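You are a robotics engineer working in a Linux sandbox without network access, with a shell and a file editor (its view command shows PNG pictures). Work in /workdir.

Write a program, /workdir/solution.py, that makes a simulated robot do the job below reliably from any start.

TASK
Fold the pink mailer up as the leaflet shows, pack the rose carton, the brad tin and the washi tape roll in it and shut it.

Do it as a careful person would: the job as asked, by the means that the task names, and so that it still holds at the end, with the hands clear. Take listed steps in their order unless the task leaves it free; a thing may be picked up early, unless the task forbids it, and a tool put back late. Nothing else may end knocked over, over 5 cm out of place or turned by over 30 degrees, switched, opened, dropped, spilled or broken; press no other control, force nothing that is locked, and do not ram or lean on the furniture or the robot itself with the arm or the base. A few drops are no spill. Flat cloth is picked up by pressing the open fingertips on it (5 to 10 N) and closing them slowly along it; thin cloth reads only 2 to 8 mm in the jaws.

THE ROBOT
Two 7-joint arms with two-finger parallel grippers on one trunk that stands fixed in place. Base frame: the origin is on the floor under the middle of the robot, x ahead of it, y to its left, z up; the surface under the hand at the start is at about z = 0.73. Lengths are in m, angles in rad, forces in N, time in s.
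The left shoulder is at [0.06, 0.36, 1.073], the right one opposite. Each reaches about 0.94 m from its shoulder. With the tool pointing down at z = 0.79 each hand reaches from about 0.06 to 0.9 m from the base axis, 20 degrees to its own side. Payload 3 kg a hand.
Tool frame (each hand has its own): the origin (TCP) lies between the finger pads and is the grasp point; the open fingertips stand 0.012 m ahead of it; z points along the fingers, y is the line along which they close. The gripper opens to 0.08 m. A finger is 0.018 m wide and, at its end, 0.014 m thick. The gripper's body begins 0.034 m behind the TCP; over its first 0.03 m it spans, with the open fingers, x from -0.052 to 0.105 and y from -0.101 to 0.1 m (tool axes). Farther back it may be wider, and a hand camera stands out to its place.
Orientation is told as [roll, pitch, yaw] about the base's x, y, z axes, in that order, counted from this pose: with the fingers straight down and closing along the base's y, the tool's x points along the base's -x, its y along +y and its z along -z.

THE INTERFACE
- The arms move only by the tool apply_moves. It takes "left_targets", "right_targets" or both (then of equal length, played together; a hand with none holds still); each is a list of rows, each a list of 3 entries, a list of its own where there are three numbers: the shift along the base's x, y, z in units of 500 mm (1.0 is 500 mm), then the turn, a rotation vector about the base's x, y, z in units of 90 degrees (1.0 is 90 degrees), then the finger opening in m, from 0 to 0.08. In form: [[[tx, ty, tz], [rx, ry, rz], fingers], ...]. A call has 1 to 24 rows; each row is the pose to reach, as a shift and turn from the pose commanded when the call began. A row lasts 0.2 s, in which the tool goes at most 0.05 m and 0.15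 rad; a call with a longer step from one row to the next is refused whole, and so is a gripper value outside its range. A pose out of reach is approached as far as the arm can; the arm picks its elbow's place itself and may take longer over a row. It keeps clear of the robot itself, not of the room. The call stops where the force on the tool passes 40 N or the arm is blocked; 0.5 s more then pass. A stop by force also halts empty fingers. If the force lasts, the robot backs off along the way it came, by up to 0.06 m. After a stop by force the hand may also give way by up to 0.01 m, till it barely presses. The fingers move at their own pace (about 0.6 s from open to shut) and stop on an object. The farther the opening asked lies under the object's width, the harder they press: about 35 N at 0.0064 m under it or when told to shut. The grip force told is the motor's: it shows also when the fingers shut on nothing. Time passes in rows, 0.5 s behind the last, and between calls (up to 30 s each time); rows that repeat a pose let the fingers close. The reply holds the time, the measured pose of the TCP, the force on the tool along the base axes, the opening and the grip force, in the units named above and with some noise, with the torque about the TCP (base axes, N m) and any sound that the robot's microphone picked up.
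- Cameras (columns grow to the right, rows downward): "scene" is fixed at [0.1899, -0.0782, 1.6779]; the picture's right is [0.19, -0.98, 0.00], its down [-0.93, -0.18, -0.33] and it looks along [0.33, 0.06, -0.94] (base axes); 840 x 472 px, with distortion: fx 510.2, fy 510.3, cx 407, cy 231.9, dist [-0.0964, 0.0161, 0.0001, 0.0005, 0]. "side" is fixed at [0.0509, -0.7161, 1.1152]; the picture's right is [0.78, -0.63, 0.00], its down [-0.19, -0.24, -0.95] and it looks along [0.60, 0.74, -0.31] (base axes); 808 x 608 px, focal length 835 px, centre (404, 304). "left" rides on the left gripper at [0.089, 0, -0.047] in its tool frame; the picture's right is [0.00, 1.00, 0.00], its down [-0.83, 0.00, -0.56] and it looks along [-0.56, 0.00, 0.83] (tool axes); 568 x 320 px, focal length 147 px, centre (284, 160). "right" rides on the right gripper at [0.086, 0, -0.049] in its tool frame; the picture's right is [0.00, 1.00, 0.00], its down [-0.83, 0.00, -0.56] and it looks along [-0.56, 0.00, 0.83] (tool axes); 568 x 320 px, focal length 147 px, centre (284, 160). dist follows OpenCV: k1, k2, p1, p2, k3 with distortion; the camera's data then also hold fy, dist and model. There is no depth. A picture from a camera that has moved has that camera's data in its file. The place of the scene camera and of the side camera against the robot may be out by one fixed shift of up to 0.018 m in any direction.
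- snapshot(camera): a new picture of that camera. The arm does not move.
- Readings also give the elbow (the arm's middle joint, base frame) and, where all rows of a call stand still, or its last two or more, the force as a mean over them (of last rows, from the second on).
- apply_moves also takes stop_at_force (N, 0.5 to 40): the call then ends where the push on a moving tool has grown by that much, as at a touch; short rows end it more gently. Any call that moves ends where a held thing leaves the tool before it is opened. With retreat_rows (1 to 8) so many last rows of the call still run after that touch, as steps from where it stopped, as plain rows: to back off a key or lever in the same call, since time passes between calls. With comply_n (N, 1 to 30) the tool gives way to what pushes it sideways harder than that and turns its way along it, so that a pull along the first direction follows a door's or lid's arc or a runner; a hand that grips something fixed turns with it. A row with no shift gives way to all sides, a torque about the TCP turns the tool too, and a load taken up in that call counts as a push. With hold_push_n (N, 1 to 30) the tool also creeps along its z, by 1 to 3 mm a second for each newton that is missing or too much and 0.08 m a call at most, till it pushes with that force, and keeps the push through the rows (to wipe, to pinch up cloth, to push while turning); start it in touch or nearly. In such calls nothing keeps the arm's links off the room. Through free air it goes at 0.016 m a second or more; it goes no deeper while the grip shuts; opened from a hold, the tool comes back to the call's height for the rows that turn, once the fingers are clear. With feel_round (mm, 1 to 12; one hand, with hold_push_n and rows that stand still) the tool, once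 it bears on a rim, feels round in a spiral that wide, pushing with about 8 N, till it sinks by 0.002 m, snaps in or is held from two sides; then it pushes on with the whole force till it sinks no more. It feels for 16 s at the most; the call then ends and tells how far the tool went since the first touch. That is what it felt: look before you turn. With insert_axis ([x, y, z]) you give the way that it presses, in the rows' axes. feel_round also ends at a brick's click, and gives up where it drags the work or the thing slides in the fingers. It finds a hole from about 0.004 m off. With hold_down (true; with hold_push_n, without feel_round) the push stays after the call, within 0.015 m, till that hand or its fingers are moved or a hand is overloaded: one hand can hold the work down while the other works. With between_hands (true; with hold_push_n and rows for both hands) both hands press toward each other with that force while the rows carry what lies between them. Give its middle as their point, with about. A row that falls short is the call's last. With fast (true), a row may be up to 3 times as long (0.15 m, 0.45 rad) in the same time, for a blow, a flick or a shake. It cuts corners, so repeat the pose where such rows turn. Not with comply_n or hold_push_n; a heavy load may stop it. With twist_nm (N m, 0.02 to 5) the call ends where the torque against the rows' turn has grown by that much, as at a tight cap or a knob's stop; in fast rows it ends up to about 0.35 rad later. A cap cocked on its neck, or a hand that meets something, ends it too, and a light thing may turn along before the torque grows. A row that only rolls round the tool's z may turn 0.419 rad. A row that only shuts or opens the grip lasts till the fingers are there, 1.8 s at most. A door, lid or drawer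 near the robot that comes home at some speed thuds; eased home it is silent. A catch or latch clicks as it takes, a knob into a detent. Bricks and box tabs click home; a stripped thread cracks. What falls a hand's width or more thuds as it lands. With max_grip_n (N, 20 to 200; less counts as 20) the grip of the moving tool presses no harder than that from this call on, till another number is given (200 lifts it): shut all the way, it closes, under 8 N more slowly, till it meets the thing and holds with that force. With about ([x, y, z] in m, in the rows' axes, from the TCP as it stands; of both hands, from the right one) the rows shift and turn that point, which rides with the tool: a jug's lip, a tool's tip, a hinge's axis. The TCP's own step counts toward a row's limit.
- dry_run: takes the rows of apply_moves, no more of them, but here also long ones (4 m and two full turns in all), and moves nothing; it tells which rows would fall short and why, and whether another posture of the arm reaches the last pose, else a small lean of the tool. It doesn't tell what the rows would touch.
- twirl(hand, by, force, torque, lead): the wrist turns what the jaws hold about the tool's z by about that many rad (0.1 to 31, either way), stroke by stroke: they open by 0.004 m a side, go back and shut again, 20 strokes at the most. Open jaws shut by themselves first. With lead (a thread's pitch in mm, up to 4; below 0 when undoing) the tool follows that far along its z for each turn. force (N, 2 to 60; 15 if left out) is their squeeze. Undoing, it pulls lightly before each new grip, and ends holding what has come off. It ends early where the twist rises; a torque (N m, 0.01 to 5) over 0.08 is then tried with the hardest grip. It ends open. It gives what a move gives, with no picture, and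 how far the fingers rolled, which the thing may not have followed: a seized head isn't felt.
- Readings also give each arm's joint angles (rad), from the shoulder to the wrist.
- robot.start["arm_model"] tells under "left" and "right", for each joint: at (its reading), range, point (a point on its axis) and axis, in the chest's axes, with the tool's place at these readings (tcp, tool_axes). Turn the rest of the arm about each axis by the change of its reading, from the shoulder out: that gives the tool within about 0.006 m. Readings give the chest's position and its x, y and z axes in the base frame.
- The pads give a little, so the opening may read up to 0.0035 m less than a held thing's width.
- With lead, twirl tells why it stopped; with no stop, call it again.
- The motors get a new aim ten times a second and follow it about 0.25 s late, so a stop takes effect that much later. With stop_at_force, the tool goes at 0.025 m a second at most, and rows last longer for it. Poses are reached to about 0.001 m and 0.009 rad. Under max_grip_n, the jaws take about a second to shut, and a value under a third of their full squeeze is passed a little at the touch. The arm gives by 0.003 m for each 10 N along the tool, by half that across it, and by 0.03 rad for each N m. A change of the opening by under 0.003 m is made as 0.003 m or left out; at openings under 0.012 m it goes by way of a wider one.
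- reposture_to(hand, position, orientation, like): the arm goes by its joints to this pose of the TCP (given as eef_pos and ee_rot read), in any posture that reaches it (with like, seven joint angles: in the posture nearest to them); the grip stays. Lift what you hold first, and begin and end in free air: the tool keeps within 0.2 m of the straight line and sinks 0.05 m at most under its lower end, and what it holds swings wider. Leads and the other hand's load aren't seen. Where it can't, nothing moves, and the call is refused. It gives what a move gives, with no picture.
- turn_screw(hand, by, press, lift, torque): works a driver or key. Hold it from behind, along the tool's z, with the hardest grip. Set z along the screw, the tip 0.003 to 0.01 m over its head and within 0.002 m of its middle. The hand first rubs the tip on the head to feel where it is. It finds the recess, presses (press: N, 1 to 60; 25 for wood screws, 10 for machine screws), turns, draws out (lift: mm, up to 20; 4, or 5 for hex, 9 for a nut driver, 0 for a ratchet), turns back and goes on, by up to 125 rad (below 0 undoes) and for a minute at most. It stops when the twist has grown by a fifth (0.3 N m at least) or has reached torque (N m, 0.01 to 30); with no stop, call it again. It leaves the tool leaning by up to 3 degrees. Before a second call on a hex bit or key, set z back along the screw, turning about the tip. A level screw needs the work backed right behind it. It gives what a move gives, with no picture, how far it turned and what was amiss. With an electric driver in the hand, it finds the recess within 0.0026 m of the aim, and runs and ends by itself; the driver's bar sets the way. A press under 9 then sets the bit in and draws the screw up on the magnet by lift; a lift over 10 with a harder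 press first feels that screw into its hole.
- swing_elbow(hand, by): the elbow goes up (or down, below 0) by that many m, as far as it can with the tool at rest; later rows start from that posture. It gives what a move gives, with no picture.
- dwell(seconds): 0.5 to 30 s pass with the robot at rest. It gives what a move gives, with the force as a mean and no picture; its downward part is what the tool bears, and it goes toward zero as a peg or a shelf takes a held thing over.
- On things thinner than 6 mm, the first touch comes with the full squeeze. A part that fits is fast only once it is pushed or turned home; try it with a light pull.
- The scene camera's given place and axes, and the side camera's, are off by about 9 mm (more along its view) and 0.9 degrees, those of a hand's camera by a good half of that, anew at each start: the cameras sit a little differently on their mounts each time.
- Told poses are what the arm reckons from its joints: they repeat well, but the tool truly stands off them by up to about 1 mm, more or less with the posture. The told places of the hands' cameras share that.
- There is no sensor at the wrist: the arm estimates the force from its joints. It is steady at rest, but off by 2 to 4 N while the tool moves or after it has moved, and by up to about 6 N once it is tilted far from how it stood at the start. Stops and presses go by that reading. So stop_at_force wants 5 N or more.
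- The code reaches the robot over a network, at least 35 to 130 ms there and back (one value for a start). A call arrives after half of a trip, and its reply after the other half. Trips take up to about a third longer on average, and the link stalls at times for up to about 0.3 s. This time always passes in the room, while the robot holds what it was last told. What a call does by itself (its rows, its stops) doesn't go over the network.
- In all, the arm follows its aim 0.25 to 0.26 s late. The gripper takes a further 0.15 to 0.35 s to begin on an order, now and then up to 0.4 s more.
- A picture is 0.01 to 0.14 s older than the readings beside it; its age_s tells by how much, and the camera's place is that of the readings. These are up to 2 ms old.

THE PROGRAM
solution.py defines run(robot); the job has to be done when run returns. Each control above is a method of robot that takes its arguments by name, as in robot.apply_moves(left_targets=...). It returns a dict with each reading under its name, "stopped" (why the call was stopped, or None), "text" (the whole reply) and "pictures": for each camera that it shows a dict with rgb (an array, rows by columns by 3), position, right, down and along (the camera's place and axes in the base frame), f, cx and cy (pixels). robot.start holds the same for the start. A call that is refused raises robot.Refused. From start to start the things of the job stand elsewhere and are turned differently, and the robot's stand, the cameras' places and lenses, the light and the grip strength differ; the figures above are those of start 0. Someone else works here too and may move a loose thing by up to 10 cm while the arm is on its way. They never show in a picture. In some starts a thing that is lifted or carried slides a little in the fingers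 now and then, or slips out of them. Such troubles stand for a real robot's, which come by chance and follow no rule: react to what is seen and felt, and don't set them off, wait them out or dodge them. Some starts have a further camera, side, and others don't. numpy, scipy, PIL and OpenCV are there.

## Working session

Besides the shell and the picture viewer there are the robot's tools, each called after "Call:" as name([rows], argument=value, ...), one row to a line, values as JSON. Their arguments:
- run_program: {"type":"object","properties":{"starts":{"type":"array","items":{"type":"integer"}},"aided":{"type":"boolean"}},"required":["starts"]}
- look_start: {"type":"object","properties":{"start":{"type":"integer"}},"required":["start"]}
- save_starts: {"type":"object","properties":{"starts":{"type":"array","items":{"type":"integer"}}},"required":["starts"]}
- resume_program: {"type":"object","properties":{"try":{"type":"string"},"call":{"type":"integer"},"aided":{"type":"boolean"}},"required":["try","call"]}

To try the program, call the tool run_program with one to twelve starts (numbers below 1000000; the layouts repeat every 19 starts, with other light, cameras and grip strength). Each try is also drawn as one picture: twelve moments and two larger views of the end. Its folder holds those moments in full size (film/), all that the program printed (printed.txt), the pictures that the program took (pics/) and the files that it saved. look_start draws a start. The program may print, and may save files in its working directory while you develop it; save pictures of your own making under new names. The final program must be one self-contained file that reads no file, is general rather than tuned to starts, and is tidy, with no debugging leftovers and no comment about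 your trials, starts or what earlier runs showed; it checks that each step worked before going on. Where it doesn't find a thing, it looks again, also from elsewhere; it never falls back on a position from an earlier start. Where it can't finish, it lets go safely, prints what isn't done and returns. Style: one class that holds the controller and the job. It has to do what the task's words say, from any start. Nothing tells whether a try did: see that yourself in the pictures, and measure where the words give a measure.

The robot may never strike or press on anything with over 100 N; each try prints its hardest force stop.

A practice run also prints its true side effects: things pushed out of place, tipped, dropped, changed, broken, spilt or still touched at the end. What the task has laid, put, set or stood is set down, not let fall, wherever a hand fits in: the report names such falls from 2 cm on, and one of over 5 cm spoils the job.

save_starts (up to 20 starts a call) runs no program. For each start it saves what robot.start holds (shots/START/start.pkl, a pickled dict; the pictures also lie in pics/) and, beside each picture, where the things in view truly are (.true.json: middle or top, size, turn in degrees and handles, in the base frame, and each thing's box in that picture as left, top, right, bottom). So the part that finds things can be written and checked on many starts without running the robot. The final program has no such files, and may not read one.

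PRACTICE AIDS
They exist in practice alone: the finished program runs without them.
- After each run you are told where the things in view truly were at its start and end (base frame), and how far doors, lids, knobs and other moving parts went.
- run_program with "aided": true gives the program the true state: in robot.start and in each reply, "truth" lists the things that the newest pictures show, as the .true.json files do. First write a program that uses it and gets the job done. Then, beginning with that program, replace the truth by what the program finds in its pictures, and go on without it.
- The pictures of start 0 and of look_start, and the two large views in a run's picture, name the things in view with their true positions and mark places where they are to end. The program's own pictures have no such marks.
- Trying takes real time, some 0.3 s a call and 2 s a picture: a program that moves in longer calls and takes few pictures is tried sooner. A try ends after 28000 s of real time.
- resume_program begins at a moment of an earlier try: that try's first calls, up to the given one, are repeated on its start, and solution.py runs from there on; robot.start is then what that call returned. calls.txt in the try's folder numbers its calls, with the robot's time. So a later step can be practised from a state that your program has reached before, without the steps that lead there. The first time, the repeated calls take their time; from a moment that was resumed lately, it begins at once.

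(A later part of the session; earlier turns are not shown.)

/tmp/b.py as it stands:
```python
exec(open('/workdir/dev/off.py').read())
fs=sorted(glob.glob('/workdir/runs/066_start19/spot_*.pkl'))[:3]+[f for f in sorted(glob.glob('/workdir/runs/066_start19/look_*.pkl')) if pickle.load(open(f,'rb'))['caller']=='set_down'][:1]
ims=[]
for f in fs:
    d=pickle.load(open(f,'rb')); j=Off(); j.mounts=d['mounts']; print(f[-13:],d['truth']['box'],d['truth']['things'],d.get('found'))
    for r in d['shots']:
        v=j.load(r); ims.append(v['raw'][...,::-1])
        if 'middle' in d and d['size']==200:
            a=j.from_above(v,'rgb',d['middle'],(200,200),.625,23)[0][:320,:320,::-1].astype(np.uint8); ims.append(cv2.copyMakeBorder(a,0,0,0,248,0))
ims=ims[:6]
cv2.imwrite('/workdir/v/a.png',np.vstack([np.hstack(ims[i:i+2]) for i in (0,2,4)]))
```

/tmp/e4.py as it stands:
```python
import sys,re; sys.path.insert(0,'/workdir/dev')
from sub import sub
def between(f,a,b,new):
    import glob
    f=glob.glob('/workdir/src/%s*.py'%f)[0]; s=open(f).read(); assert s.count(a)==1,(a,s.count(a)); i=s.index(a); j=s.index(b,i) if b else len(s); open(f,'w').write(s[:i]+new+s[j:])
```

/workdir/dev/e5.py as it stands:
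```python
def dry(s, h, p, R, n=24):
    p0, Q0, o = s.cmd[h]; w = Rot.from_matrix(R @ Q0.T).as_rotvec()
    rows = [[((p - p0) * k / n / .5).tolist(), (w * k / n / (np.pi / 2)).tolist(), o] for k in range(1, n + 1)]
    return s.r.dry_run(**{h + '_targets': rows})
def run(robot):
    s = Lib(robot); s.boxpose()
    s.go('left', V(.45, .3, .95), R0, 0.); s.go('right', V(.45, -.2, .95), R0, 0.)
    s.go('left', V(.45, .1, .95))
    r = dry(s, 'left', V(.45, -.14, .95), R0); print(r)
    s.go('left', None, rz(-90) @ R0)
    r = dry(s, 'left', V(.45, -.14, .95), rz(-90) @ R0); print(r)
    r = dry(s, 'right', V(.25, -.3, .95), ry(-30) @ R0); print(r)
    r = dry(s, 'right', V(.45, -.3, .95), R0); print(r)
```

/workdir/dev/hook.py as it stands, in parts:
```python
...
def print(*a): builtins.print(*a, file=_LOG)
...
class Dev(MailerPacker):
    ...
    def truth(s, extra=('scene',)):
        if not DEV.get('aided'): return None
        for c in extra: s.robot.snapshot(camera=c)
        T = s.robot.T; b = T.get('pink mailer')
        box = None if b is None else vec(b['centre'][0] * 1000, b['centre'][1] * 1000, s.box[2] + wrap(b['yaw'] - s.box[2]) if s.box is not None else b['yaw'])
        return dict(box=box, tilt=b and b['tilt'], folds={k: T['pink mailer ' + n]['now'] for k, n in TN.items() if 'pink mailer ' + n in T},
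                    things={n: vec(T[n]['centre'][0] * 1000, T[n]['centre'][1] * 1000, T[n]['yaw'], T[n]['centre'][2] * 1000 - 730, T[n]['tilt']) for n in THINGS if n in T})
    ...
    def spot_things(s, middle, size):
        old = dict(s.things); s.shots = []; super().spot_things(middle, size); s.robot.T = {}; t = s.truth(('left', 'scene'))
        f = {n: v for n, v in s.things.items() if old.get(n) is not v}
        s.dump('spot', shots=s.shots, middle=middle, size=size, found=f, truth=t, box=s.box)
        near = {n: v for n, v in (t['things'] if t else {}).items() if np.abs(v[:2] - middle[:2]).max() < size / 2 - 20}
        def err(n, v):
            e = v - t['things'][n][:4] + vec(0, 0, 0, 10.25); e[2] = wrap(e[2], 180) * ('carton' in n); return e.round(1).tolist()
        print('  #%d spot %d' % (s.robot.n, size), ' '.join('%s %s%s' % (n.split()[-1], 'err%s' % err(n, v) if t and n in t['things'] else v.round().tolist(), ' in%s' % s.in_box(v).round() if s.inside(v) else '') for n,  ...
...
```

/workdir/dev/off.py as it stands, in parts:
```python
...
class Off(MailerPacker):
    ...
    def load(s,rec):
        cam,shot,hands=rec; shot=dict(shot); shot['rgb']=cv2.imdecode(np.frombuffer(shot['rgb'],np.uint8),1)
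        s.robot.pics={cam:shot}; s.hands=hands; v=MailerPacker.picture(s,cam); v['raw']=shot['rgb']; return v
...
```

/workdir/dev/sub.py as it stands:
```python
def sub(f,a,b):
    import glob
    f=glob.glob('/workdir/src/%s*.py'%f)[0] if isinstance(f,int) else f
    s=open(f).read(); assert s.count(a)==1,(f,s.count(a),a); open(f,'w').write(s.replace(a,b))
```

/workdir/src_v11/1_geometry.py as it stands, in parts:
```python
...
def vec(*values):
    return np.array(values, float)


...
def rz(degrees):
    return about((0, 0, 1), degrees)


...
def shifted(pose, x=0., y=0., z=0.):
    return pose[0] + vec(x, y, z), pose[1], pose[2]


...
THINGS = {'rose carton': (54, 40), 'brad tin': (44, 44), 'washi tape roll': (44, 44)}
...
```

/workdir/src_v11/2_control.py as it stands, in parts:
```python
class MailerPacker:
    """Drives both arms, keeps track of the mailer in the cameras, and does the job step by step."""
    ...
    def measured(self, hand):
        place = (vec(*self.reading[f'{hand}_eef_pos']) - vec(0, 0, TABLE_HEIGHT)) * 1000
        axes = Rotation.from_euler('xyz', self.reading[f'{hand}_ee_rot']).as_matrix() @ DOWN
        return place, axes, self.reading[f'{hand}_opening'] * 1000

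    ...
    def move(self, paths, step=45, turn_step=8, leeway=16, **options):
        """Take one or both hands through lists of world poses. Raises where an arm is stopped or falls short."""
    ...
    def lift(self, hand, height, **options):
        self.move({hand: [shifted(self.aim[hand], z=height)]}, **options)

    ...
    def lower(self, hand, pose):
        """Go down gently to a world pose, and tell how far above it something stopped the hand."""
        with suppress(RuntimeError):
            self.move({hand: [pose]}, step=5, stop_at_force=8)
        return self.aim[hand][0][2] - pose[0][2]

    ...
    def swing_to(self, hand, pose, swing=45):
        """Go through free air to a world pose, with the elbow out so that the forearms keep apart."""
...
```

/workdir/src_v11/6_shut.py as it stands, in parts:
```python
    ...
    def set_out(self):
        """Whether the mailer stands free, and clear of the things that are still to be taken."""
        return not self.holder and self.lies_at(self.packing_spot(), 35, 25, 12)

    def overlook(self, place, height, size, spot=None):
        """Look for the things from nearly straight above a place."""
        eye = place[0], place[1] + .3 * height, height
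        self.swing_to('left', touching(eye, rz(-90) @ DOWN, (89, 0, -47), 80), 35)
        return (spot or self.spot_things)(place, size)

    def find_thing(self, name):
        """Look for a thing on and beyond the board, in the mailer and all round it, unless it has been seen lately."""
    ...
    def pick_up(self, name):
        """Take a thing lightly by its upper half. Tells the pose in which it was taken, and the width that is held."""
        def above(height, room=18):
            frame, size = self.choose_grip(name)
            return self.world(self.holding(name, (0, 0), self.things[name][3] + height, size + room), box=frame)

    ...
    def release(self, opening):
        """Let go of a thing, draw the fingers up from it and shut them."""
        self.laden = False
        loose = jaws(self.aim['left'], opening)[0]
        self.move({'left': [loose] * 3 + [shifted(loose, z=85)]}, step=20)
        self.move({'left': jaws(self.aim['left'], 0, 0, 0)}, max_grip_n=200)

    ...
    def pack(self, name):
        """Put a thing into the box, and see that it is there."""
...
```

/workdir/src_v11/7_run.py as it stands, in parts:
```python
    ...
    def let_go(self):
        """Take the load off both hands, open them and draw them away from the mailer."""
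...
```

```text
truly, parts that move: pink mailer back wall turns from 90 (shut) to 0 (open) degrees: -0 at the start, -0.1 to 149.8 on the way, 91.1 at the end; pink mailer lid turns from 90 (shut) to 0 (open) degrees: -0 at the start, -66.2 to 91.5 on the way, 91.5 at the end; pink mailer left back ear turns from 90 (shut) to 0 (open) degrees: 0 at the start, -28.7 to 115.1 on the way, 89.4 at the end; pink mailer left lid wing turns from 90 (shut) to 0 (open) degrees: 0 at the start, -1.9 to 172 on the way, 93.5 at the end; pink mailer right back ear turns from 90 (shut) to 0 (open) degrees: 0 at the start, -13 to 114.7 on the way, 89.4 at the end; pink mailer right lid wing turns from 90 (shut) to 0 (open) degrees: 0 at the start, -0.2 to 172 on the way, 103.3 at the end; pink mailer left outer wall turns from 90 (shut) to 0 (open) degrees: -0 at the start, -0 to 90.5 on the way, 89.5 at the end; pink mailer tuck flap turns from 90 (shut) to 0 (open) degrees: -0 at the start, -0 to 107.3 on the way, 88 at the end
The mailer is folded, packed and shut.

start 196: the program ran to its end; ended at 924 s after 637 calls; force stops 0; side effects: none; picture: runs/085_start196/film.png
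truly, at the start (base frame, m): pink mailer middle [0.463, -0.129, 0.731], turned -77.0 degrees; rose carton middle [0.435, 0.184, 0.746], turned 128.0 degrees; pink mailer inside top [0.467, -0.128, 0.733], turned -77.0 degrees; brad tin middle [0.511, 0.231, 0.746], turned 122.0 degrees; washi tape roll middle [0.588, 0.279, 0.746], turned 122.0 degrees; pink mailer right lid wing middle [0.635, -0.182, 0.731], turned to 0.0 degrees (shut 90.0, open 0.0); pink mailer lid middle [0.614, -0.094, 0.731], turned to -0.0 degrees (shut 90.0, open 0.0); pink mailer back wall middle [0.539, -0.111, 0.731], turned to -0.0 degrees (shut 90.0, open 0.0); pink mailer right back ear middle [0.561, -0.211, 0.731], turned to 0.0 degrees (shut 90.0, open 0.0); pink mailer tuck flap middle [0.684, -0.077, 0.731], turned to -0.0 degrees (shut 90.0, open 0.0); pink mailer left lid wing middle [0.594, -0.005, 0.731], turned to 0.0 degrees (shut 90.0, open 0.0); pink mailer right outer wall middle [0.488, -0.236, 0.731], turned to -0.0 degrees (shut 90.0, open 0.0); mailer leaflet middle [0.855, -0.101, 0.863], turned -95.0 degrees; pink mailer left back ear middle [0.515, -0.012, 0.731], turned to 0.0 degrees (shut 90.0, open 0.0); pink mailer right wall top middle [0.495, -0.265, 0.731], turned to -0.0 degrees (shut 90.0, open 0.0); pink mailer right inner wall middle [0.502, -0.293, 0.731], turned to -0.0 degrees (shut 90.0, open 0.0)
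truly, at the end (base frame, m): pink mailer middle [0.464, -0.158, 0.731], turned -90.0 degrees; rose carton middle [0.484, -0.121, 0.743], turned -180.0 degrees; pink mailer inside top [0.468, -0.158, 0.733], turned -90.0 degrees; brad tin middle [0.492, -0.183, 0.743], turned 122.0 degrees; washi tape roll middle [0.444, 0.093, 0.744], turned 130.0 degrees; pink mailer left lid wing middle [0.553, -0.067, 0.819], turned to -1.3 degrees (shut 90.0, open 0.0); pink mailer right lid wing middle [0.553, -0.25, 0.82], turned to 0.1 degrees (shut 90.0, open 0.0); pink mailer left wall top middle [0.465, -0.078, 0.785], turned to 90.1 degrees (shut 90.0, open 0.0); pink mailer right wall top middle [0.464, -0.239, 0.785], turned to 89.9 degrees (shut 90.0, open 0.0); pink mailer left outer wall middle [0.465, -0.075, 0.758], turned to 89.5 degrees (shut 90.0, open 0.0); pink mailer right outer wall middle [0.464, -0.242, 0.758], turned to 89.5 degrees (shut 90.0, open 0.0); pink mailer left inner wall middle [0.465, -0.082, 0.759], turned to 89.2 degrees (shut 90.0, open 0.0); pink mailer right inner wall middle [0.464, -0.235, 0.759], turned to 89.4 degrees (shut 90.0, open 0.0); pink mailer left front ear middle [0.435, -0.078, 0.757], turned to 89.4 degrees (shut 90.0, open 0.0); pink mailer left back ear middle [0.494, -0.078, 0.757], turned to 89.4 degrees (shut 90.0, open 0.0); pink mailer right front ear middle [0.435, -0.238, 0.757], turned to 89.4 degrees (shut 90.0, open 0.0)
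truly, parts that move: pink mailer right lid wing turns from 90 (shut) to 0 (open) degrees: 0 at the start, 0 to 0.1 on the way, 0.1 at the end; pink mailer lid turns from 90 (shut) to 0 (open) degrees: -0 at the start, -63.2 to 63.2 on the way, -45.3 at the end; pink mailer back wall turns from 90 (shut) to 0 (open) degrees: -0 at the start, -0 to 148.2 on the way, 89.3 at the end; pink mailer right back ear turns from 90 (shut) to 0 (open) degrees: 0 at the start, -9.8 to 112.4 on the way, 89.4 at the end; pink mailer tuck flap turns from 90 (shut) to 0 (open) degrees: -0 at the start, -0 to 5.4 on the way, 0.9 at the end; pink mailer left lid wing turns from 90 (shut) to 0 (open) degrees: 0 at the start, -1.4 to 1.1 on the way, -1.3 at the end; pink mailer right outer wall turns from 90 (shut) to 0 (open) degrees: -0 at the start, -0 to 90.7 on the way, 89.5 at the end; pink mailer left back ear turns from 90 (shut) to 0 (open) degrees: 0 at the start, -24.5 to 115.3 on the way, 89.4 at the end
While trying to pack the washi tape roll: stopped in row 16 (left hand): the held thing left the tool; the commanded pose is now the measured one
While trying to pack the washi tape roll: the washi tape roll is no longer where it was
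While trying to pack the washi tape roll: the washi tape roll is no longer where it was
While trying to pack the washi tape roll: the washi tape roll is no longer where it was
While trying to pack the washi tape roll: the washi tape roll is no longer where it was
Not done: could not pack the washi tape roll
```

```bash
cd /workdir; cat runs/085_start196/printed.txt; ls runs/085_start196/pics | tail -70 | tr '\n' ' '; tail -150 runs/085_start196/calls.txt | cut -c1-150 | head -90
```

```text
While trying to pack the washi tape roll: stopped in row 16 (left hand): the held thing left the tool; the commanded pose is now the measured one
While trying to pack the washi tape roll: the washi tape roll is no longer where it was
While trying to pack the washi tape roll: the washi tape roll is no longer where it was
While trying to pack the washi tape roll: the washi tape roll is no longer where it was
While trying to pack the washi tape roll: the washi tape roll is no longer where it was
Not done: could not pack the washi tape roll
537_left.json 537_left.png 538_right.json 538_right.png 539_scene.json 539_scene.png 545_left.json 545_left.png 548_left.json 548_left.png 551_left.json 551_left.png 554_left.json 554_left.png 558_left.json 558_left.png 569_left.json 569_left.png 570_right.json 570_right.png 571_scene.json 571_scene.png 578_left.json 578_left.png 581_left.json 581_left.png 584_left.json 584_left.png 587_left.json 587_left.png 591_left.json 591_left.png 602_left.json 602_left.png 603_right.json 603_right.png 604_scene.json 604_scene.png 611_left.json 611_left.png 614_left.json 614_left.png 617_left.json 617_left.png 620_left.json 620_left.png 624_left.json 624_left.png 635_left.json 635_left.png 636_right.json 636_right.png 637_scene.json 637_scene.png 644_left.json 644_left.png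 647_left.json 647_left.png 650_left.json 650_left.png 653_left.json 653_left.png 657_left.json 657_left.png 667_left.json 667_left.png 668_right.json 668_right.png 669_scene.json 669_scene.png 488 714.4 s reposture_to
489 715.2 s apply_moves
490 715.3 s snapshot
491 719.9 s reposture_to
492 721.2 s apply_moves
493 721.3 s snapshot
494 721.4 s snapshot
495 721.4 s snapshot
496 723.5 s apply_moves
497 725.8 s apply_moves
498 728.2 s apply_moves
499 729.1 s apply_moves
500 729.2 s snapshot
501 729.3 s snapshot
502 729.4 s snapshot
503 733.3 s apply_moves
504 734.6 s reposture_to
505 736.0 s apply_moves
506 738.7 s reposture_to
507 739.5 s apply_moves
508 739.5 s snapshot
509 743.4 s reposture_to
510 744.2 s apply_moves
511 744.2 s snapshot
512 750.5 s reposture_to
513 751.3 s apply_moves
514 751.4 s snapshot
515 756.0 s reposture_to
516 756.8 s apply_moves
517 756.9 s snapshot
518 762.3 s reposture_to
519 763.5 s apply_moves
520 764.3 s apply_moves
521 764.4 s snapshot
522 765.9 s apply_moves
523 768.9 s apply_moves
524 769.6 s apply_moves
525 772.0 s apply_moves
526 772.8 s apply_moves
527 775.5 s reposture_to
528 776.5 s apply_moves
529 777.6 s reposture_to
530 778.3 s apply_moves
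531 778.4 s snapshot
532 778.5 s snapshot
533 778.6 s snapshot
534 779.6 s reposture_to
535 780.4 s apply_moves
536 781.2 s reposture_to
537 782.0 s apply_moves
538 783.8 s reposture_to
539 784.6 s apply_moves
540 784.7 s snapshot
541 788.5 s reposture_to
542 789.2 s apply_moves
543 789.3 s snapshot
544 795.5 s reposture_to
545 796.2 s apply_moves
546 796.3 s snapshot
547 800.9 s reposture_to
548 801.6 s apply_moves
549 801.7 s snapshot
550 807.0 s reposture_to
551 808.3 s apply_moves
552 809.2 s apply_moves
553 809.4 s snapshot
554 810.9 s apply_moves
555 814.1 s apply_moves
556 814.9 s apply_moves
557 817.4 s apply_moves
558 818.2 s apply_moves
559 820.9 s reposture_to
560 821.8 s apply_moves
561 822.8 s reposture_to
562 823.6 s apply_moves
563 823.7 s snapshot
564 823.8 s snapshot
565 823.9 s snapshot
566 824.9 s reposture_to
567 825.6 s apply_moves
568 826.4 s reposture_to
569 827.2 s apply_moves
570 829.1 s reposture_to
571 829.9 s apply_moves
572 830.0 s snapshot
573 834.0 s reposture_to
574 834.8 s apply_moves
575 834.9 s snapshot
576 841.0 s reposture_to
577 841.8 s apply_moves
```

View /workdir/runs/085_start196/film.png

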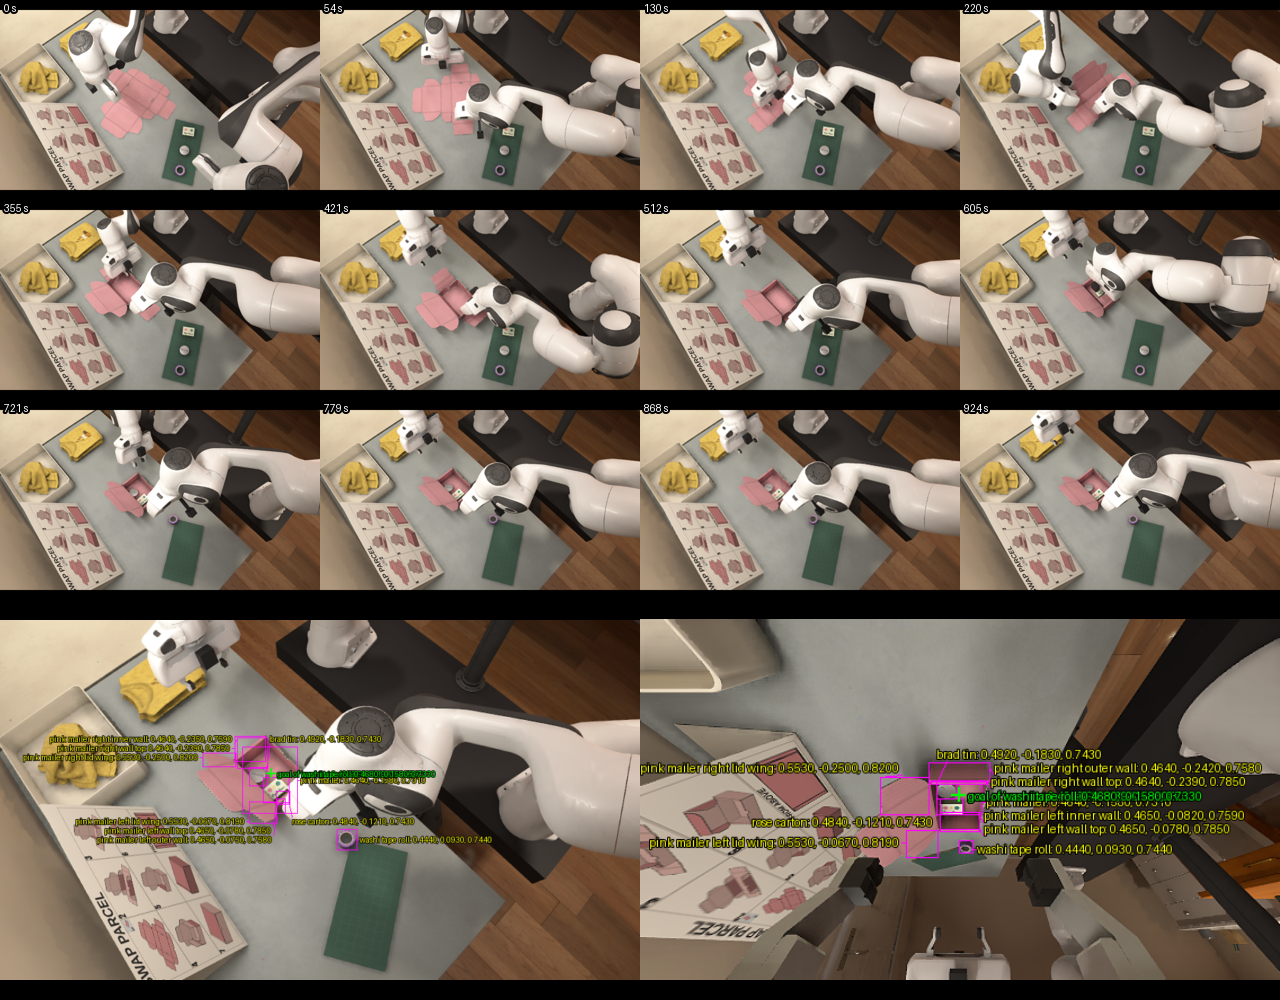

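```bash
cd /workdir && ls runs/085_start196/pics | sed -n '/5[0-9][0-9]_left.png/p' | tr '\n' ' '; python3 - <<'EOF'
from PIL import Image
d='runs/085_start196/pics/'
names=['545','548','551','554','558','591']
im=Image.new('RGB',(568*2,320*3))
for i,n in enumerate(names): im.paste(Image.open(d+n+'_left.png'),(568*(i%2),320*(i//2)))
im.save('/tmp/a.png')
EOF
ls dev/
```

```text
509_left.png 518_left.png 521_left.png 524_left.png 527_left.png 530_left.png 537_left.png 545_left.png 548_left.png 551_left.png 554_left.png 558_left.png 569_left.png 578_left.png 581_left.png 584_left.png 587_left.png 591_left.png b.py
bias.py
bias2.py
diff.py
dr.py
e1.py
e10.py
e11.py
e12.py
e13.py
e14.py
e15.py
e16.py
e17.py
e18.py
e19.py
e2.py
e20.py
e21.py
e22.py
e23.py
e24.py
e25.py
e26.py
e27.py
e28.py
e3.py
e4.py
e5.py
e6.py
e7.py
e8.py
e9.py
fake.py
fin.py
fit2.py
fitcoll.py
geo.py
hook.py
kin.py
l.py
lib.py
m.py
mk.sh
model.py
off.py
rect.py
replay.py
rp.py
scene.py
scene2.py
shut.py
sp.py
sp2.py
sp3.py
sp4.py
sp5.py
stages.py
sub.py
t1.py
t2.py
t3.py
t4.py
t5.py
t6.py
t7.py
t8.py
v1.py
v2.py
x1.py
x2.py
x_grip.py
x_stand.py
x_wedge.py
xa.py
```

View /tmp/a.png

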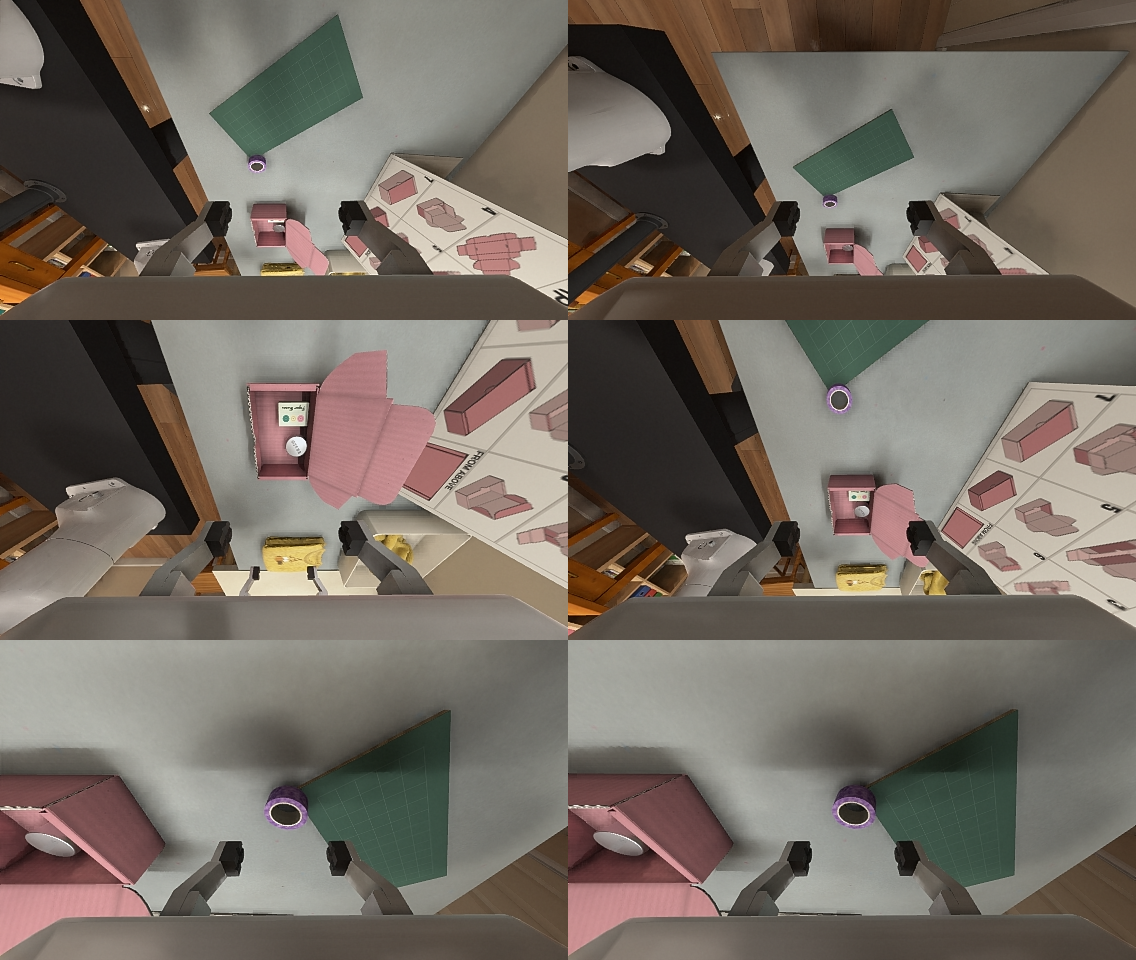

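```bash
cd /workdir && cat dev/sp5.py; cat dev/off.py | head -40; cat runs/085_start196/pics/558_left.json; python3 - <<'EOF'
from PIL import Image
d='runs/085_start196/pics/'
im=Image.new('RGB',(1200,600))
im.paste(Image.open(d+'558_left.png').crop((236,117,336,217)).resize((600,600),Image.BICUBIC),(0,0))
im.paste(Image.open(d+'554_left.png').crop((240,50,300,110)).resize((600,600),Image.BICUBIC),(600,0))
im.save('/tmp/a.png')
EOF
```

```text
exec(open('/workdir/dev/off.py').read())
from multiprocessing import Pool
def job(d):
    out=[]; st=pickle.load(open(sorted(glob.glob(d+'/state_*pack*.pkl'))[0],'rb'))
    for f in sorted(glob.glob(d+'/spot_*.pkl')):
        r=pickle.load(open(f,'rb')); j=Off(); j.gains=st['gains']; j.mounts=r['mounts']; j.box=r['box']; j.keep_room=lambda p:None
        s=[x for x in sorted(glob.glob(d+'/state_*.pkl')) if int(x.split('state_')[1][:4])<=r['call']][-1]
        j.packed=pickle.load(open(s,'rb'))['packed']
        v=j.load(r['shots'][0]); j.picture=lambda c:v
        j.spot_things(r['middle'],r['size'])
        a,b=r['found'].get('rose carton'),j.things.get('rose carton')
        t=r['truth']['things'].get('rose carton') if r['truth'] else None
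        diff=(a is None)!=(b is None) or a is not None and (np.abs(a-b)[:2].max()>.7 or abs(wrap(a[2]-b[2],180))>5) or set(j.things)!=set(r['found'])
        p,top=j.spot_stance(r['middle'],r['size']) if v['place'][2]>150 or '126' in d else (None,[])
        if diff or THICK in top or '080_start126' in d: out.append('%s %d %s old %s new %s truth %s | stance %s %s'%(f[14:],r['size'],'DIFF' if diff else '',a,b,t,p,top))
    return out,len(glob.glob(d+'/spot_*.pkl'))
ds=[d for d in sorted(glob.glob('/workdir/runs/07[2378]_*')+glob.glob('/workdir/runs/080_*')) if glob.glob(d+'/spot_*.pkl')]
n=0
for o,k in Pool(4).imap(job,ds):
    n+=k
    for l in o: print(l)
print(n,'pictures')
"""offline helpers: load the program's code, replay saved pictures"""
import sys, glob, pickle, json, time, numpy as np
SRC=''.join(open(f).read() for f in sorted(glob.glob('/workdir/src/[1-7]*.py')))
exec(compile(SRC,'SOL','exec'))
np.set_printoptions(precision=1,suppress=True,linewidth=220)
ST=pickle.load(open('/workdir/shots/0/start.pkl','rb'))
class Stub:
    class Refused(Exception): pass
    def __init__(s,start=ST): s.start=start
    def snapshot(s,camera): return {'pictures':{camera:s.pics[camera]}}
class Off(MailerPacker):
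    def __init__(s,start=ST): super().__init__(Stub(start)); s.hands=None
    def measured(s,h): return s.hands[h] if getattr(s,'hands',None) else super().measured(h)
    def load(s,rec):
        cam,shot,hands=rec; shot=dict(shot); shot['rgb']=cv2.imdecode(np.frombuffer(shot['rgb'],np.uint8),1)
        s.robot.pics={cam:shot}; s.hands=hands; v=MailerPacker.picture(s,cam); v['raw']=shot['rgb']; return v
def draw(j,view,scale=2,box=None,folds=None,reach=3):
    im=cv2.resize(np.clip(view.get('raw',view['rgb']),0,255).astype(np.uint8)[...,::-1],None,fx=scale,fy=scale,interpolation=cv2.INTER_CUBIC)
    m=cv2.resize(view['open'],None,fx=scale,fy=scale)<.5; im[m]=(im[m]*.6+[60,30,0]).astype(np.uint8)
    P=j.placed_panels(j.box if box is None else box,j.folds if folds is None else folds); rim=j.match_rim(view,P,reach)
    if rim:
        for p,f,ok,w in zip(rim['pixel'],rim['found'],rim['matched'],rim['weight']):
            good=ok and np.linalg.norm(p-f)<1.2
            cv2.circle(im,tuple((((p+.5)*scale-.5)*4).astype(int)),4,(0,160,0) if good else (0,0,255) if not ok else (255,0,0),-1,cv2.LINE_AA,2)
    return im
{"position": [0.3522, 0.0897, 0.8573], "right": [-0.0055, 1.0, -0.0], "down": [0.8273, 0.0045, 0.5618], "along": [0.5617, 0.0031, -0.8273], "f": 146.8, "cx": 284.0, "cy": 160.0, "age_s": 0.035}
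```

View /tmp/a.png

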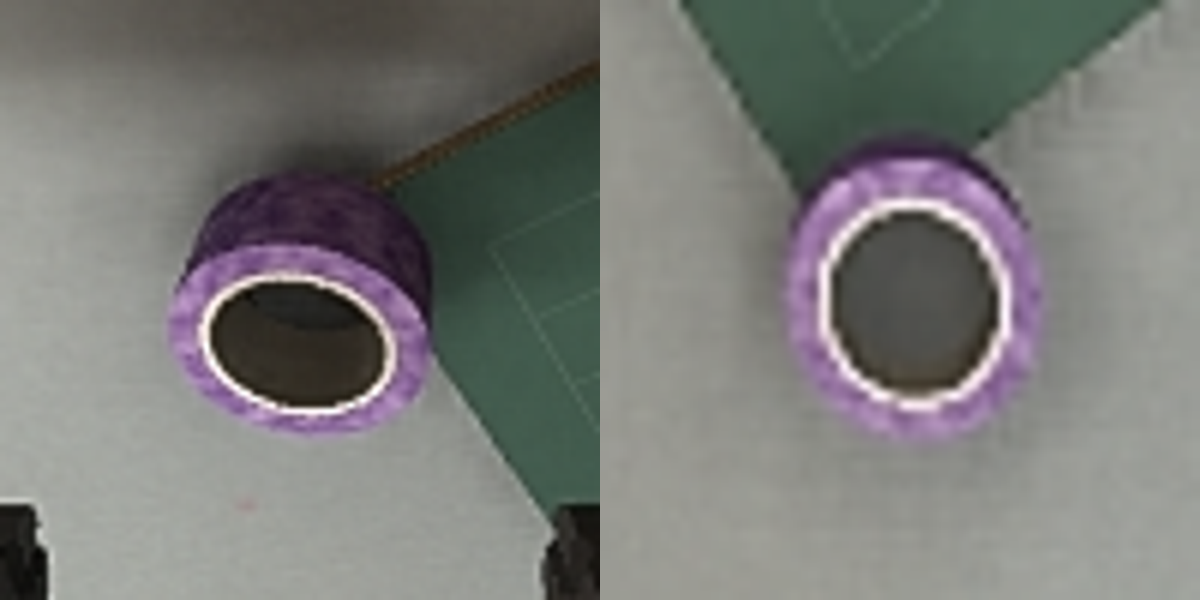

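```bash
cd /workdir && cat /tmp/e4.py > /tmp/e5.py && cat >> /tmp/e5.py <<'EOF'
sub(6,"""            self.spot_things(expected, 280)
            if name not in self.things or not self.set_out():
""","""            self.spot_things(expected, 280)
            if name not in self.things:
                # A thing that leans on the board's edge is only recognised from straight above.
                self.lift('left', 50)
                self.overlook(expected, 230, 280)
                self.swing_to('left', shifted(hover, z=50), 25)
            if name not in self.things or not self.set_out():
""")
EOF
python3 /tmp/e5.py; python3 - <<'EOF'
import json,glob
for f in sorted(glob.glob('/workdir/shots/[0-5]/pics/*scene.true.json')):
    t=json.load(open(f)); t=t if isinstance(t,list) else t.get('things',t)
    print([x for x in t if 'board' in str(x)[:80]])
EOF
cat dev/hook.py | head -120
```

```text
[{'name': 'small project board', 'centre': [0.576, 0.162, 0.733], 'size': [0.14, 0.28, 0.006], 'yaw': 16.0, 'tilt': 0, 'foot_top_z': [0.73, 0.736], 'box': [258, 152, 403, 227]}]
[{'name': 'small project board', 'centre': [0.68, 0.209, 0.733], 'size': [0.14, 0.28, 0.006], 'yaw': 50.0, 'tilt': 0, 'foot_top_z': [0.73, 0.736], 'box': [217, 226, 311, 325]}]
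[{'name': 'small project board', 'centre': [0.479, 0.271, 0.733], 'size': [0.14, 0.28, 0.006], 'yaw': -101.0, 'tilt': 0, 'foot_top_z': [0.73, 0.736], 'box': [293, 109, 424, 257]}]
[{'name': 'small project board', 'centre': [0.536, 0.151, 0.733], 'size': [0.14, 0.28, 0.006], 'yaw': 54.0, 'tilt': 0, 'foot_top_z': [0.73, 0.736], 'box': [291, 120, 401, 244]}]
[{'name': 'small project board', 'centre': [0.687, 0.129, 0.733], 'size': [0.14, 0.28, 0.006], 'yaw': 167.0, 'tilt': 0, 'foot_top_z': [0.73, 0.736], 'box': [404, 283, 498, 444]}]
[{'name': 'small project board', 'centre': [0.529, 0.231, 0.733], 'size': [0.14, 0.28, 0.006], 'yaw': -90.0, 'tilt': 0, 'foot_top_z': [0.73, 0.736], 'box': [284, 176, 350, 296]}]


# ====================================================================== DEV HOOK (not in the final program)
import pickle, time, base64, traceback, zlib
np.set_printoptions(precision=1, suppress=True, linewidth=220)
TN = {'front': 'front wall', 'back': 'back wall', 'lid': 'lid', 'tuck': 'tuck flap'}
for _h in HANDS:
    TN.update({f'{_h} front ear': f'{_h} front ear', f'{_h} back ear': f'{_h} back ear', f'{_h} wing': f'{_h} lid wing',
               f'{_h} outer': f'{_h} outer wall', f'{_h} top': f'{_h} wall top', f'{_h} inner': f'{_h} inner wall'})
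import builtins
_LOG = open('log.txt', 'w', buffering=1)
def print(*a): builtins.print(*a, file=_LOG)
def short(n): return ''.join(w[0].upper() for w in n.split()[:-1]) + n.split()[-1][:3]
def pack_shot(shot):
    d = dict(shot); d['rgb'] = cv2.imencode('.png', shot['rgb'])[1].tobytes(); return d
class Proxy:
    def __init__(s, r): s.r, s.n, s.start, s.Refused, s.T, s.t, s.peak = r, 0, r.start, r.Refused, {}, 0, 0
    def __getattr__(s, name):
        def call(**k):
            s.n += 1
            rep = getattr(s.r, name)(**k)
            if name == 'snapshot':
                s.shot = rep['pictures'][k['camera']]; t = rep.get('truth') or []
                if isinstance(t, dict): t = [x for v in t.values() for x in (v.get('things', []) if isinstance(v, dict) else v if isinstance(v, list) else [])]
                s.T.update({x['name']: x for x in t})
            else:
                s.t = rep.get('clock', s.t)
                where = ' '.join('%s:%d' % (f.name, f.lineno) for f in traceback.extract_stack()[-6:-1] if f.name not in ('move', 'go', 'work', 'run', 'call', 'lift'))
                if rep['stopped']: print('   #%d STOP %s [%s]' % (s.n, rep['stopped'][:150], where))
                if 'heard' in rep['text']: print('   #%d %s' % (s.n, rep['text'][rep['text'].index('heard'):][:50].split('\n')[0]))
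                f = [np.linalg.norm(rep[h + '_ft_force']) for h in HANDS]
                if DEV.get('heights') and min(rep[h + '_eef_pos'][2] for h in HANDS) < .747: print('   #%d z' % s.n, [round(rep[h + '_eef_pos'][2] * 1000 - 742, 1) for h in HANDS], [np.round(rep[h + '_ft_force']).tolist() for h in HANDS])
                if DEV.get('trace') and any(t in where for t in DEV['trace'].split(',')): print('   #%d' % s.n, where.split()[-1], ' '.join('%s z%.1f o%.1f g%.0f %s' % (h[0], rep[h + '_eef_pos'][2] * 1000 - 730, rep[h + '_opening'] * 1000, rep[h + '_grasp_force'], np.round(rep[h + '_ft_force']).astype(int)) for h in HANDS))
                if DEV.get('joints') and any(t in where for t in DEV['joints'].split(',')): print('   #%d' % s.n, where.split()[-1], *[np.round(rep[h + '_joint angles'], 1) for h in HANDS])
                for h in HANDS:
                    q = np.array(rep[h + '_joint angles']); lim = np.array(s.start['arm_model'][h]['range']) if 'arm_model' in s.start else None
                    m = np.minimum(q - lim[:, 0], lim[:, 1] - q) if lim is not None else [9]
                    if min(m) < .12: print('   #%d LIMIT %s j%d %.2f [%s]' % (s.n, h, np.argmin(m) + 1, min(m), where))
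                if max(f) > 26 or 'hold_push_n' in k: print('   #%d force %s [%s]' % (s.n, np.round(f), where))
            return rep
        return call
class Dev(MailerPacker):
    def __init__(s, robot):
        p = Proxy(robot)
        if DEV.get('state'):
            eye = (robot.start.get('pictures') or {}).get('scene'); extra = 0
            if eye is None: eye = robot.snapshot(camera='scene')['pictures']['scene']; extra = 1
            st = pickle.loads(zlib.decompress(base64.b64decode(min(DEV['state'], key=lambda k: np.linalg.norm(np.subtract(k[0], eye['position'])))[1]))); p.n = st.pop('call') + extra; s.skip = st.pop('what')
            if st['obstacles'] is not None:
                b, c, _ = st['obstacles']; st['obstacles'] = b, c + np.dstack([*np.meshgrid(5. * np.arange(b.shape[1]), 5. * np.arange(b.shape[0])), np.zeros(b.shape)])
            s.__dict__.update(st); s.robot = p; s.pattern, s.rim = s.sample_pattern()
        else: super().__init__(p); s.skip = None
        s.shots = []
    def picture(s, camera):
        v = super().picture(camera); s.shots.append((camera, pack_shot(s.robot.shot), v['hands'])); v['shot'] = s.shots[-1]; return v
    def truth(s, extra=('scene',)):
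        if not DEV.get('aided'): return None
        for c in extra: s.robot.snapshot(camera=c)
        T = s.robot.T; b = T.get('pink mailer')
        box = None if b is None else vec(b['centre'][0] * 1000, b['centre'][1] * 1000, s.box[2] + wrap(b['yaw'] - s.box[2]) if s.box is not None else b['yaw'])
        return dict(box=box, tilt=b and b['tilt'], folds={k: T['pink mailer ' + n]['now'] for k, n in TN.items() if 'pink mailer ' + n in T},
                    things={n: vec(T[n]['centre'][0] * 1000, T[n]['centre'][1] * 1000, T[n]['yaw'], T[n]['centre'][2] * 1000 - 730, T[n]['tilt']) for n in THINGS if n in T})
    def dump(s, kind, **d): pickle.dump(dict(d, mounts=s.mounts, call=s.robot.n), open('%s_%04d.pkl' % (kind, s.robot.n), 'wb'))
    def peek(s, tag, *cams):
        s.robot.T = {}; t = s.truth(cams or ('scene', 'left', 'right'))
        if t: print('   peek', tag, '#%d' % s.robot.n, t['box'] - s.box, t['tilt'], ' '.join('%s %.*f' % (short(k), 1 if DEV.get('fine') else 0, v) for k, v in t['folds'].items() if abs(v) > 2 and re.search(DEV.get('only', ''), short(k))), s.force('left').round(), s.force('right').round(),
                    *(['%s z%.1f o%.1f g%.0f' % (h[0], s.measured(h)[0][2], s.measured(h)[2], s.reading[h + '_grasp_force']) for h in HANDS] if DEV.get('fine') else []))
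    def look(s, *loose, **k):
        s.robot.T = {}; s.shots = []; before = s.box.copy(), dict(s.folds); err = None; t0 = time.process_time()
        try: super().look(*loose, **k)
        except RuntimeError as e: err = e
        dt = time.process_time() - t0; t = s.truth(()); caller = traceback.extract_stack()[-2].name
        s.dump('look', shots=s.shots, before=before, after=(s.box.copy(), dict(s.folds)), loose=loose, kw=k, truth=t, caller=caller, locked=set(s.locked))
        line = '  #%d t=%.0f %s %.1fs q=%.2f %s' % (s.robot.n, s.robot.t, caller, dt, s.quality, 'FAILED' if err else '')
        if t and t['box'] is not None:
            d = s.box - t['box']; bad = {n: s.folds[n] - v for n, v in t['folds'].items() if abs(s.folds[n] - v) > 4}
            print(line, t['box'], 'tilt %d' % t['tilt'] if t['tilt'] else '', 'moved', t['box'] - before[0], 'err', d, '|', ' '.join('%s %.0f' % (short(n), t['folds'][n]) for n in (loose if len(loose) < 9 else t['folds']) if n in t['folds']), '|', ' '.join('%s %.0f%+.0f' % (short(n), t['folds'][n], e) for n, e in bad.items()))
            if DEV.get('override') and (err or np.abs(d).max() > 3 or any(abs(e) > 7 for e in bad.values())):
                print('     OVERRIDE'); err = None; s.folds.update(t['folds'])
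                if np.abs(d).max() > 2: s.box = t['box']
        else: print(line, s.box, 'moved', s.box - before[0], ' '.join('%s %.0f' % (short(n), s.folds[n]) for n in loose))
        if err: raise err
    def go(s, *a, **k):
        super().go(*a, **k); f = traceback.extract_stack()[-2]
        if f.name in DEV.get('peek', '').split(','): s.peek('%s:%d' % (f.name, f.lineno))
    def fit_model(s, *a, **k): s.quality = super().fit_model(*a, **k); return s.quality
    def find_blank(s):
        if s.skip: return
        s.quality = 0; t0 = time.process_time()
        try: super().find_blank()
        finally:
            t = s.truth(); s.dump('find', shots=s.shots, box=s.box, truth=t)
            print('found', s.box, 'q=%.2f' % s.quality, '%.0fs' % (time.process_time() - t0), t and t['box'], {k: v.round(1).tolist() for k, v in s.mounts.items()}, s.board)
    def spot_things(s, middle, size):
        old = dict(s.things); s.shots = []; super().spot_things(middle, size); s.robot.T = {}; t = s.truth(('left', 'scene'))
        f = {n: v for n, v in s.things.items() if old.get(n) is not v}
        s.dump('spot', shots=s.shots, middle=middle, size=size, found=f, truth=t, box=s.box)
        near = {n: v for n, v in (t['things'] if t else {}).items() if np.abs(v[:2] - middle[:2]).max() < size / 2 - 20}
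        def err(n, v):
            e = v - t['things'][n][:4] + vec(0, 0, 0, 10.25); e[2] = wrap(e[2], 180) * ('carton' in n); return e.round(1).tolist()
        print('  #%d spot %d' % (s.robot.n, size), ' '.join('%s %s%s' % (n.split()[-1], 'err%s' % err(n, v) if t and n in t['things'] else v.round().tolist(), ' in%s' % s.in_box(v).round() if s.inside(v) else '') for n, v in f.items()), *(['MISSING', [n for n in near if n not in f]] if set(near) - set(f) else []))
    def next_step(s):
        step = super().next_step()
        if not step: return
        what = step[0]; st = {k: v for k, v in s.__dict__.items() if k not in ('robot', 'pattern', 'rim', 'shots', 'skip')}
        st['reading'] = {k: v for k, v in st['reading'].items() if k not in ('pictures', 'truth')}
        pickle.dump(dict(st, call=s.robot.n, what=what), open('state_%04d_%s.pkl' % (s.robot.n, what.replace(' ', '_')), 'wb'))
        if DEV.get('until') == what: raise SystemExit
        print('== #%d t=%.0f %s' % (s.robot.n, s.robot.t, what)); return step
    def recover(s):
        s.peek('trouble')
        if DEV.get('norecover'): raise SystemExit
        super().recover()
def run(robot):
    try: Dev(robot).run()
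    except SystemExit: print('dev end')
    except Exception: print(traceback.format_exc())
    builtins.print(open('log.txt').read().split('\n')[-2][:150])
```

```bash
cd /workdir && cat > dev/x_lean.py <<'EOF'
def _lean(s,name,rng):
    s.find_thing(name); s.truth(('left','scene')); b=s.robot.T['small project board']
    mid,u=vec(*b['centre'][:2],0)*1000,rz(b['yaw'])@vec(1,0,0); at=vec(*s.things[name][:2],0)
    grasp,width=s.pick_up(name); d=rng.uniform(2,16)
    ways=[u*(sign*(70+d)-(at-mid)@u) for sign in (-1,1)]
    way=max(ways,key=lambda w: min(np.linalg.norm((at+w)[:2]-s.real[:2]),260)-abs((at+w)[0]-500)*.3)
    s.move({'left':[shifted(grasp,z=8),shifted(grasp,*way[:2],8)]},step=20); s.lower('left',shifted(grasp,*way[:2],-1)); s.release(width+14)
    s.things={}; s.robot.T={}; print('leaned',name,'%.0f'%d,s.truth(('left','scene'))['things'].get(name))
def _work(s):
    s.set_out=lambda: True
    s.real=s.box.copy(); s.box=vec(465,-600,-90); rng=np.random.default_rng(int(abs(s.real[0]*100)))
    for name in THINGS:
        _lean(s,name,rng)
        try:
            s.find_thing(name); grasp,width=s.pick_up(name); s.lift('left',30); s.robot.T={}
            print('held',name,width,round(s.measured('left')[2],1),s.truth(('left','scene'))['things'].get(name),grasp[0]); s.lower('left',grasp); s.release(width+8)
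        except RuntimeError as e: print('While',e); s.let_go(); s.lift('left',80)
        s.things={}
def _pack(s,name):
    done=s.__dict__.setdefault('leaned',set())
    if name not in done:
        done.add(name); s.real=s.box; _lean(s,name,np.random.default_rng(int(abs(s.box[0]*100)))); raise RuntimeError('dev lean')
    MailerPacker.pack(s,name)
if DEV.get('full'): Dev.pack=_pack
else: Dev.work=_work
EOF
python3 dev/b.py aided extra=dev/x_lean.py; cat dev/b.py
```

```text
"""python3 dev/b.py [final | aided override norecover until=... state=GLOB[,GLOB] extra=FILE]"""
import sys, glob, base64, pickle, zlib, json, os
import numpy as np
src=''.join(open(f).read()+('\n' if i<6 else '') for i,f in enumerate(sorted(glob.glob('/workdir/src/[1-7]*.py'))))
src=src.replace('\n\n\n\nclass','\n\n\nclass').replace('\n\n\n    # ---','\n\n    # ---')
if sys.argv[1:]!=['final']:
    D={}
    for a in sys.argv[1:]:
        k,_,v=a.partition('='); D[k]=v or True
    if 'state' in D:
        S=[]
        for g in D['state'].split(','):
            for f in sorted(glob.glob('/workdir/runs/'+g)):
                st=pickle.load(open(f,'rb')); d=os.path.dirname(f); n=d.split('start')[-1]
                if st.get('obstacles') is not None and len(st['obstacles'])==2: st['obstacles']=(st['obstacles'][0],st['obstacles'][1][0,0],0)
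                key=json.load(open(sorted(glob.glob('/workdir/runs/*_start%s/pics/*_scene.json'%n))[0]))['position']
                print('resume at',f[14:]); S.append((key,base64.b64encode(zlib.compress(pickle.dumps(st))).decode()))
        D['state']=S
    src+='\n\nDEV = %r\n'%D+open('/workdir/dev/hook.py').read()
    if 'extra' in D: src+='\n'+open('/workdir/'+D['extra']).read()
open('/workdir/solution.py','w').write(src)
compile(src,'solution.py','exec')
```

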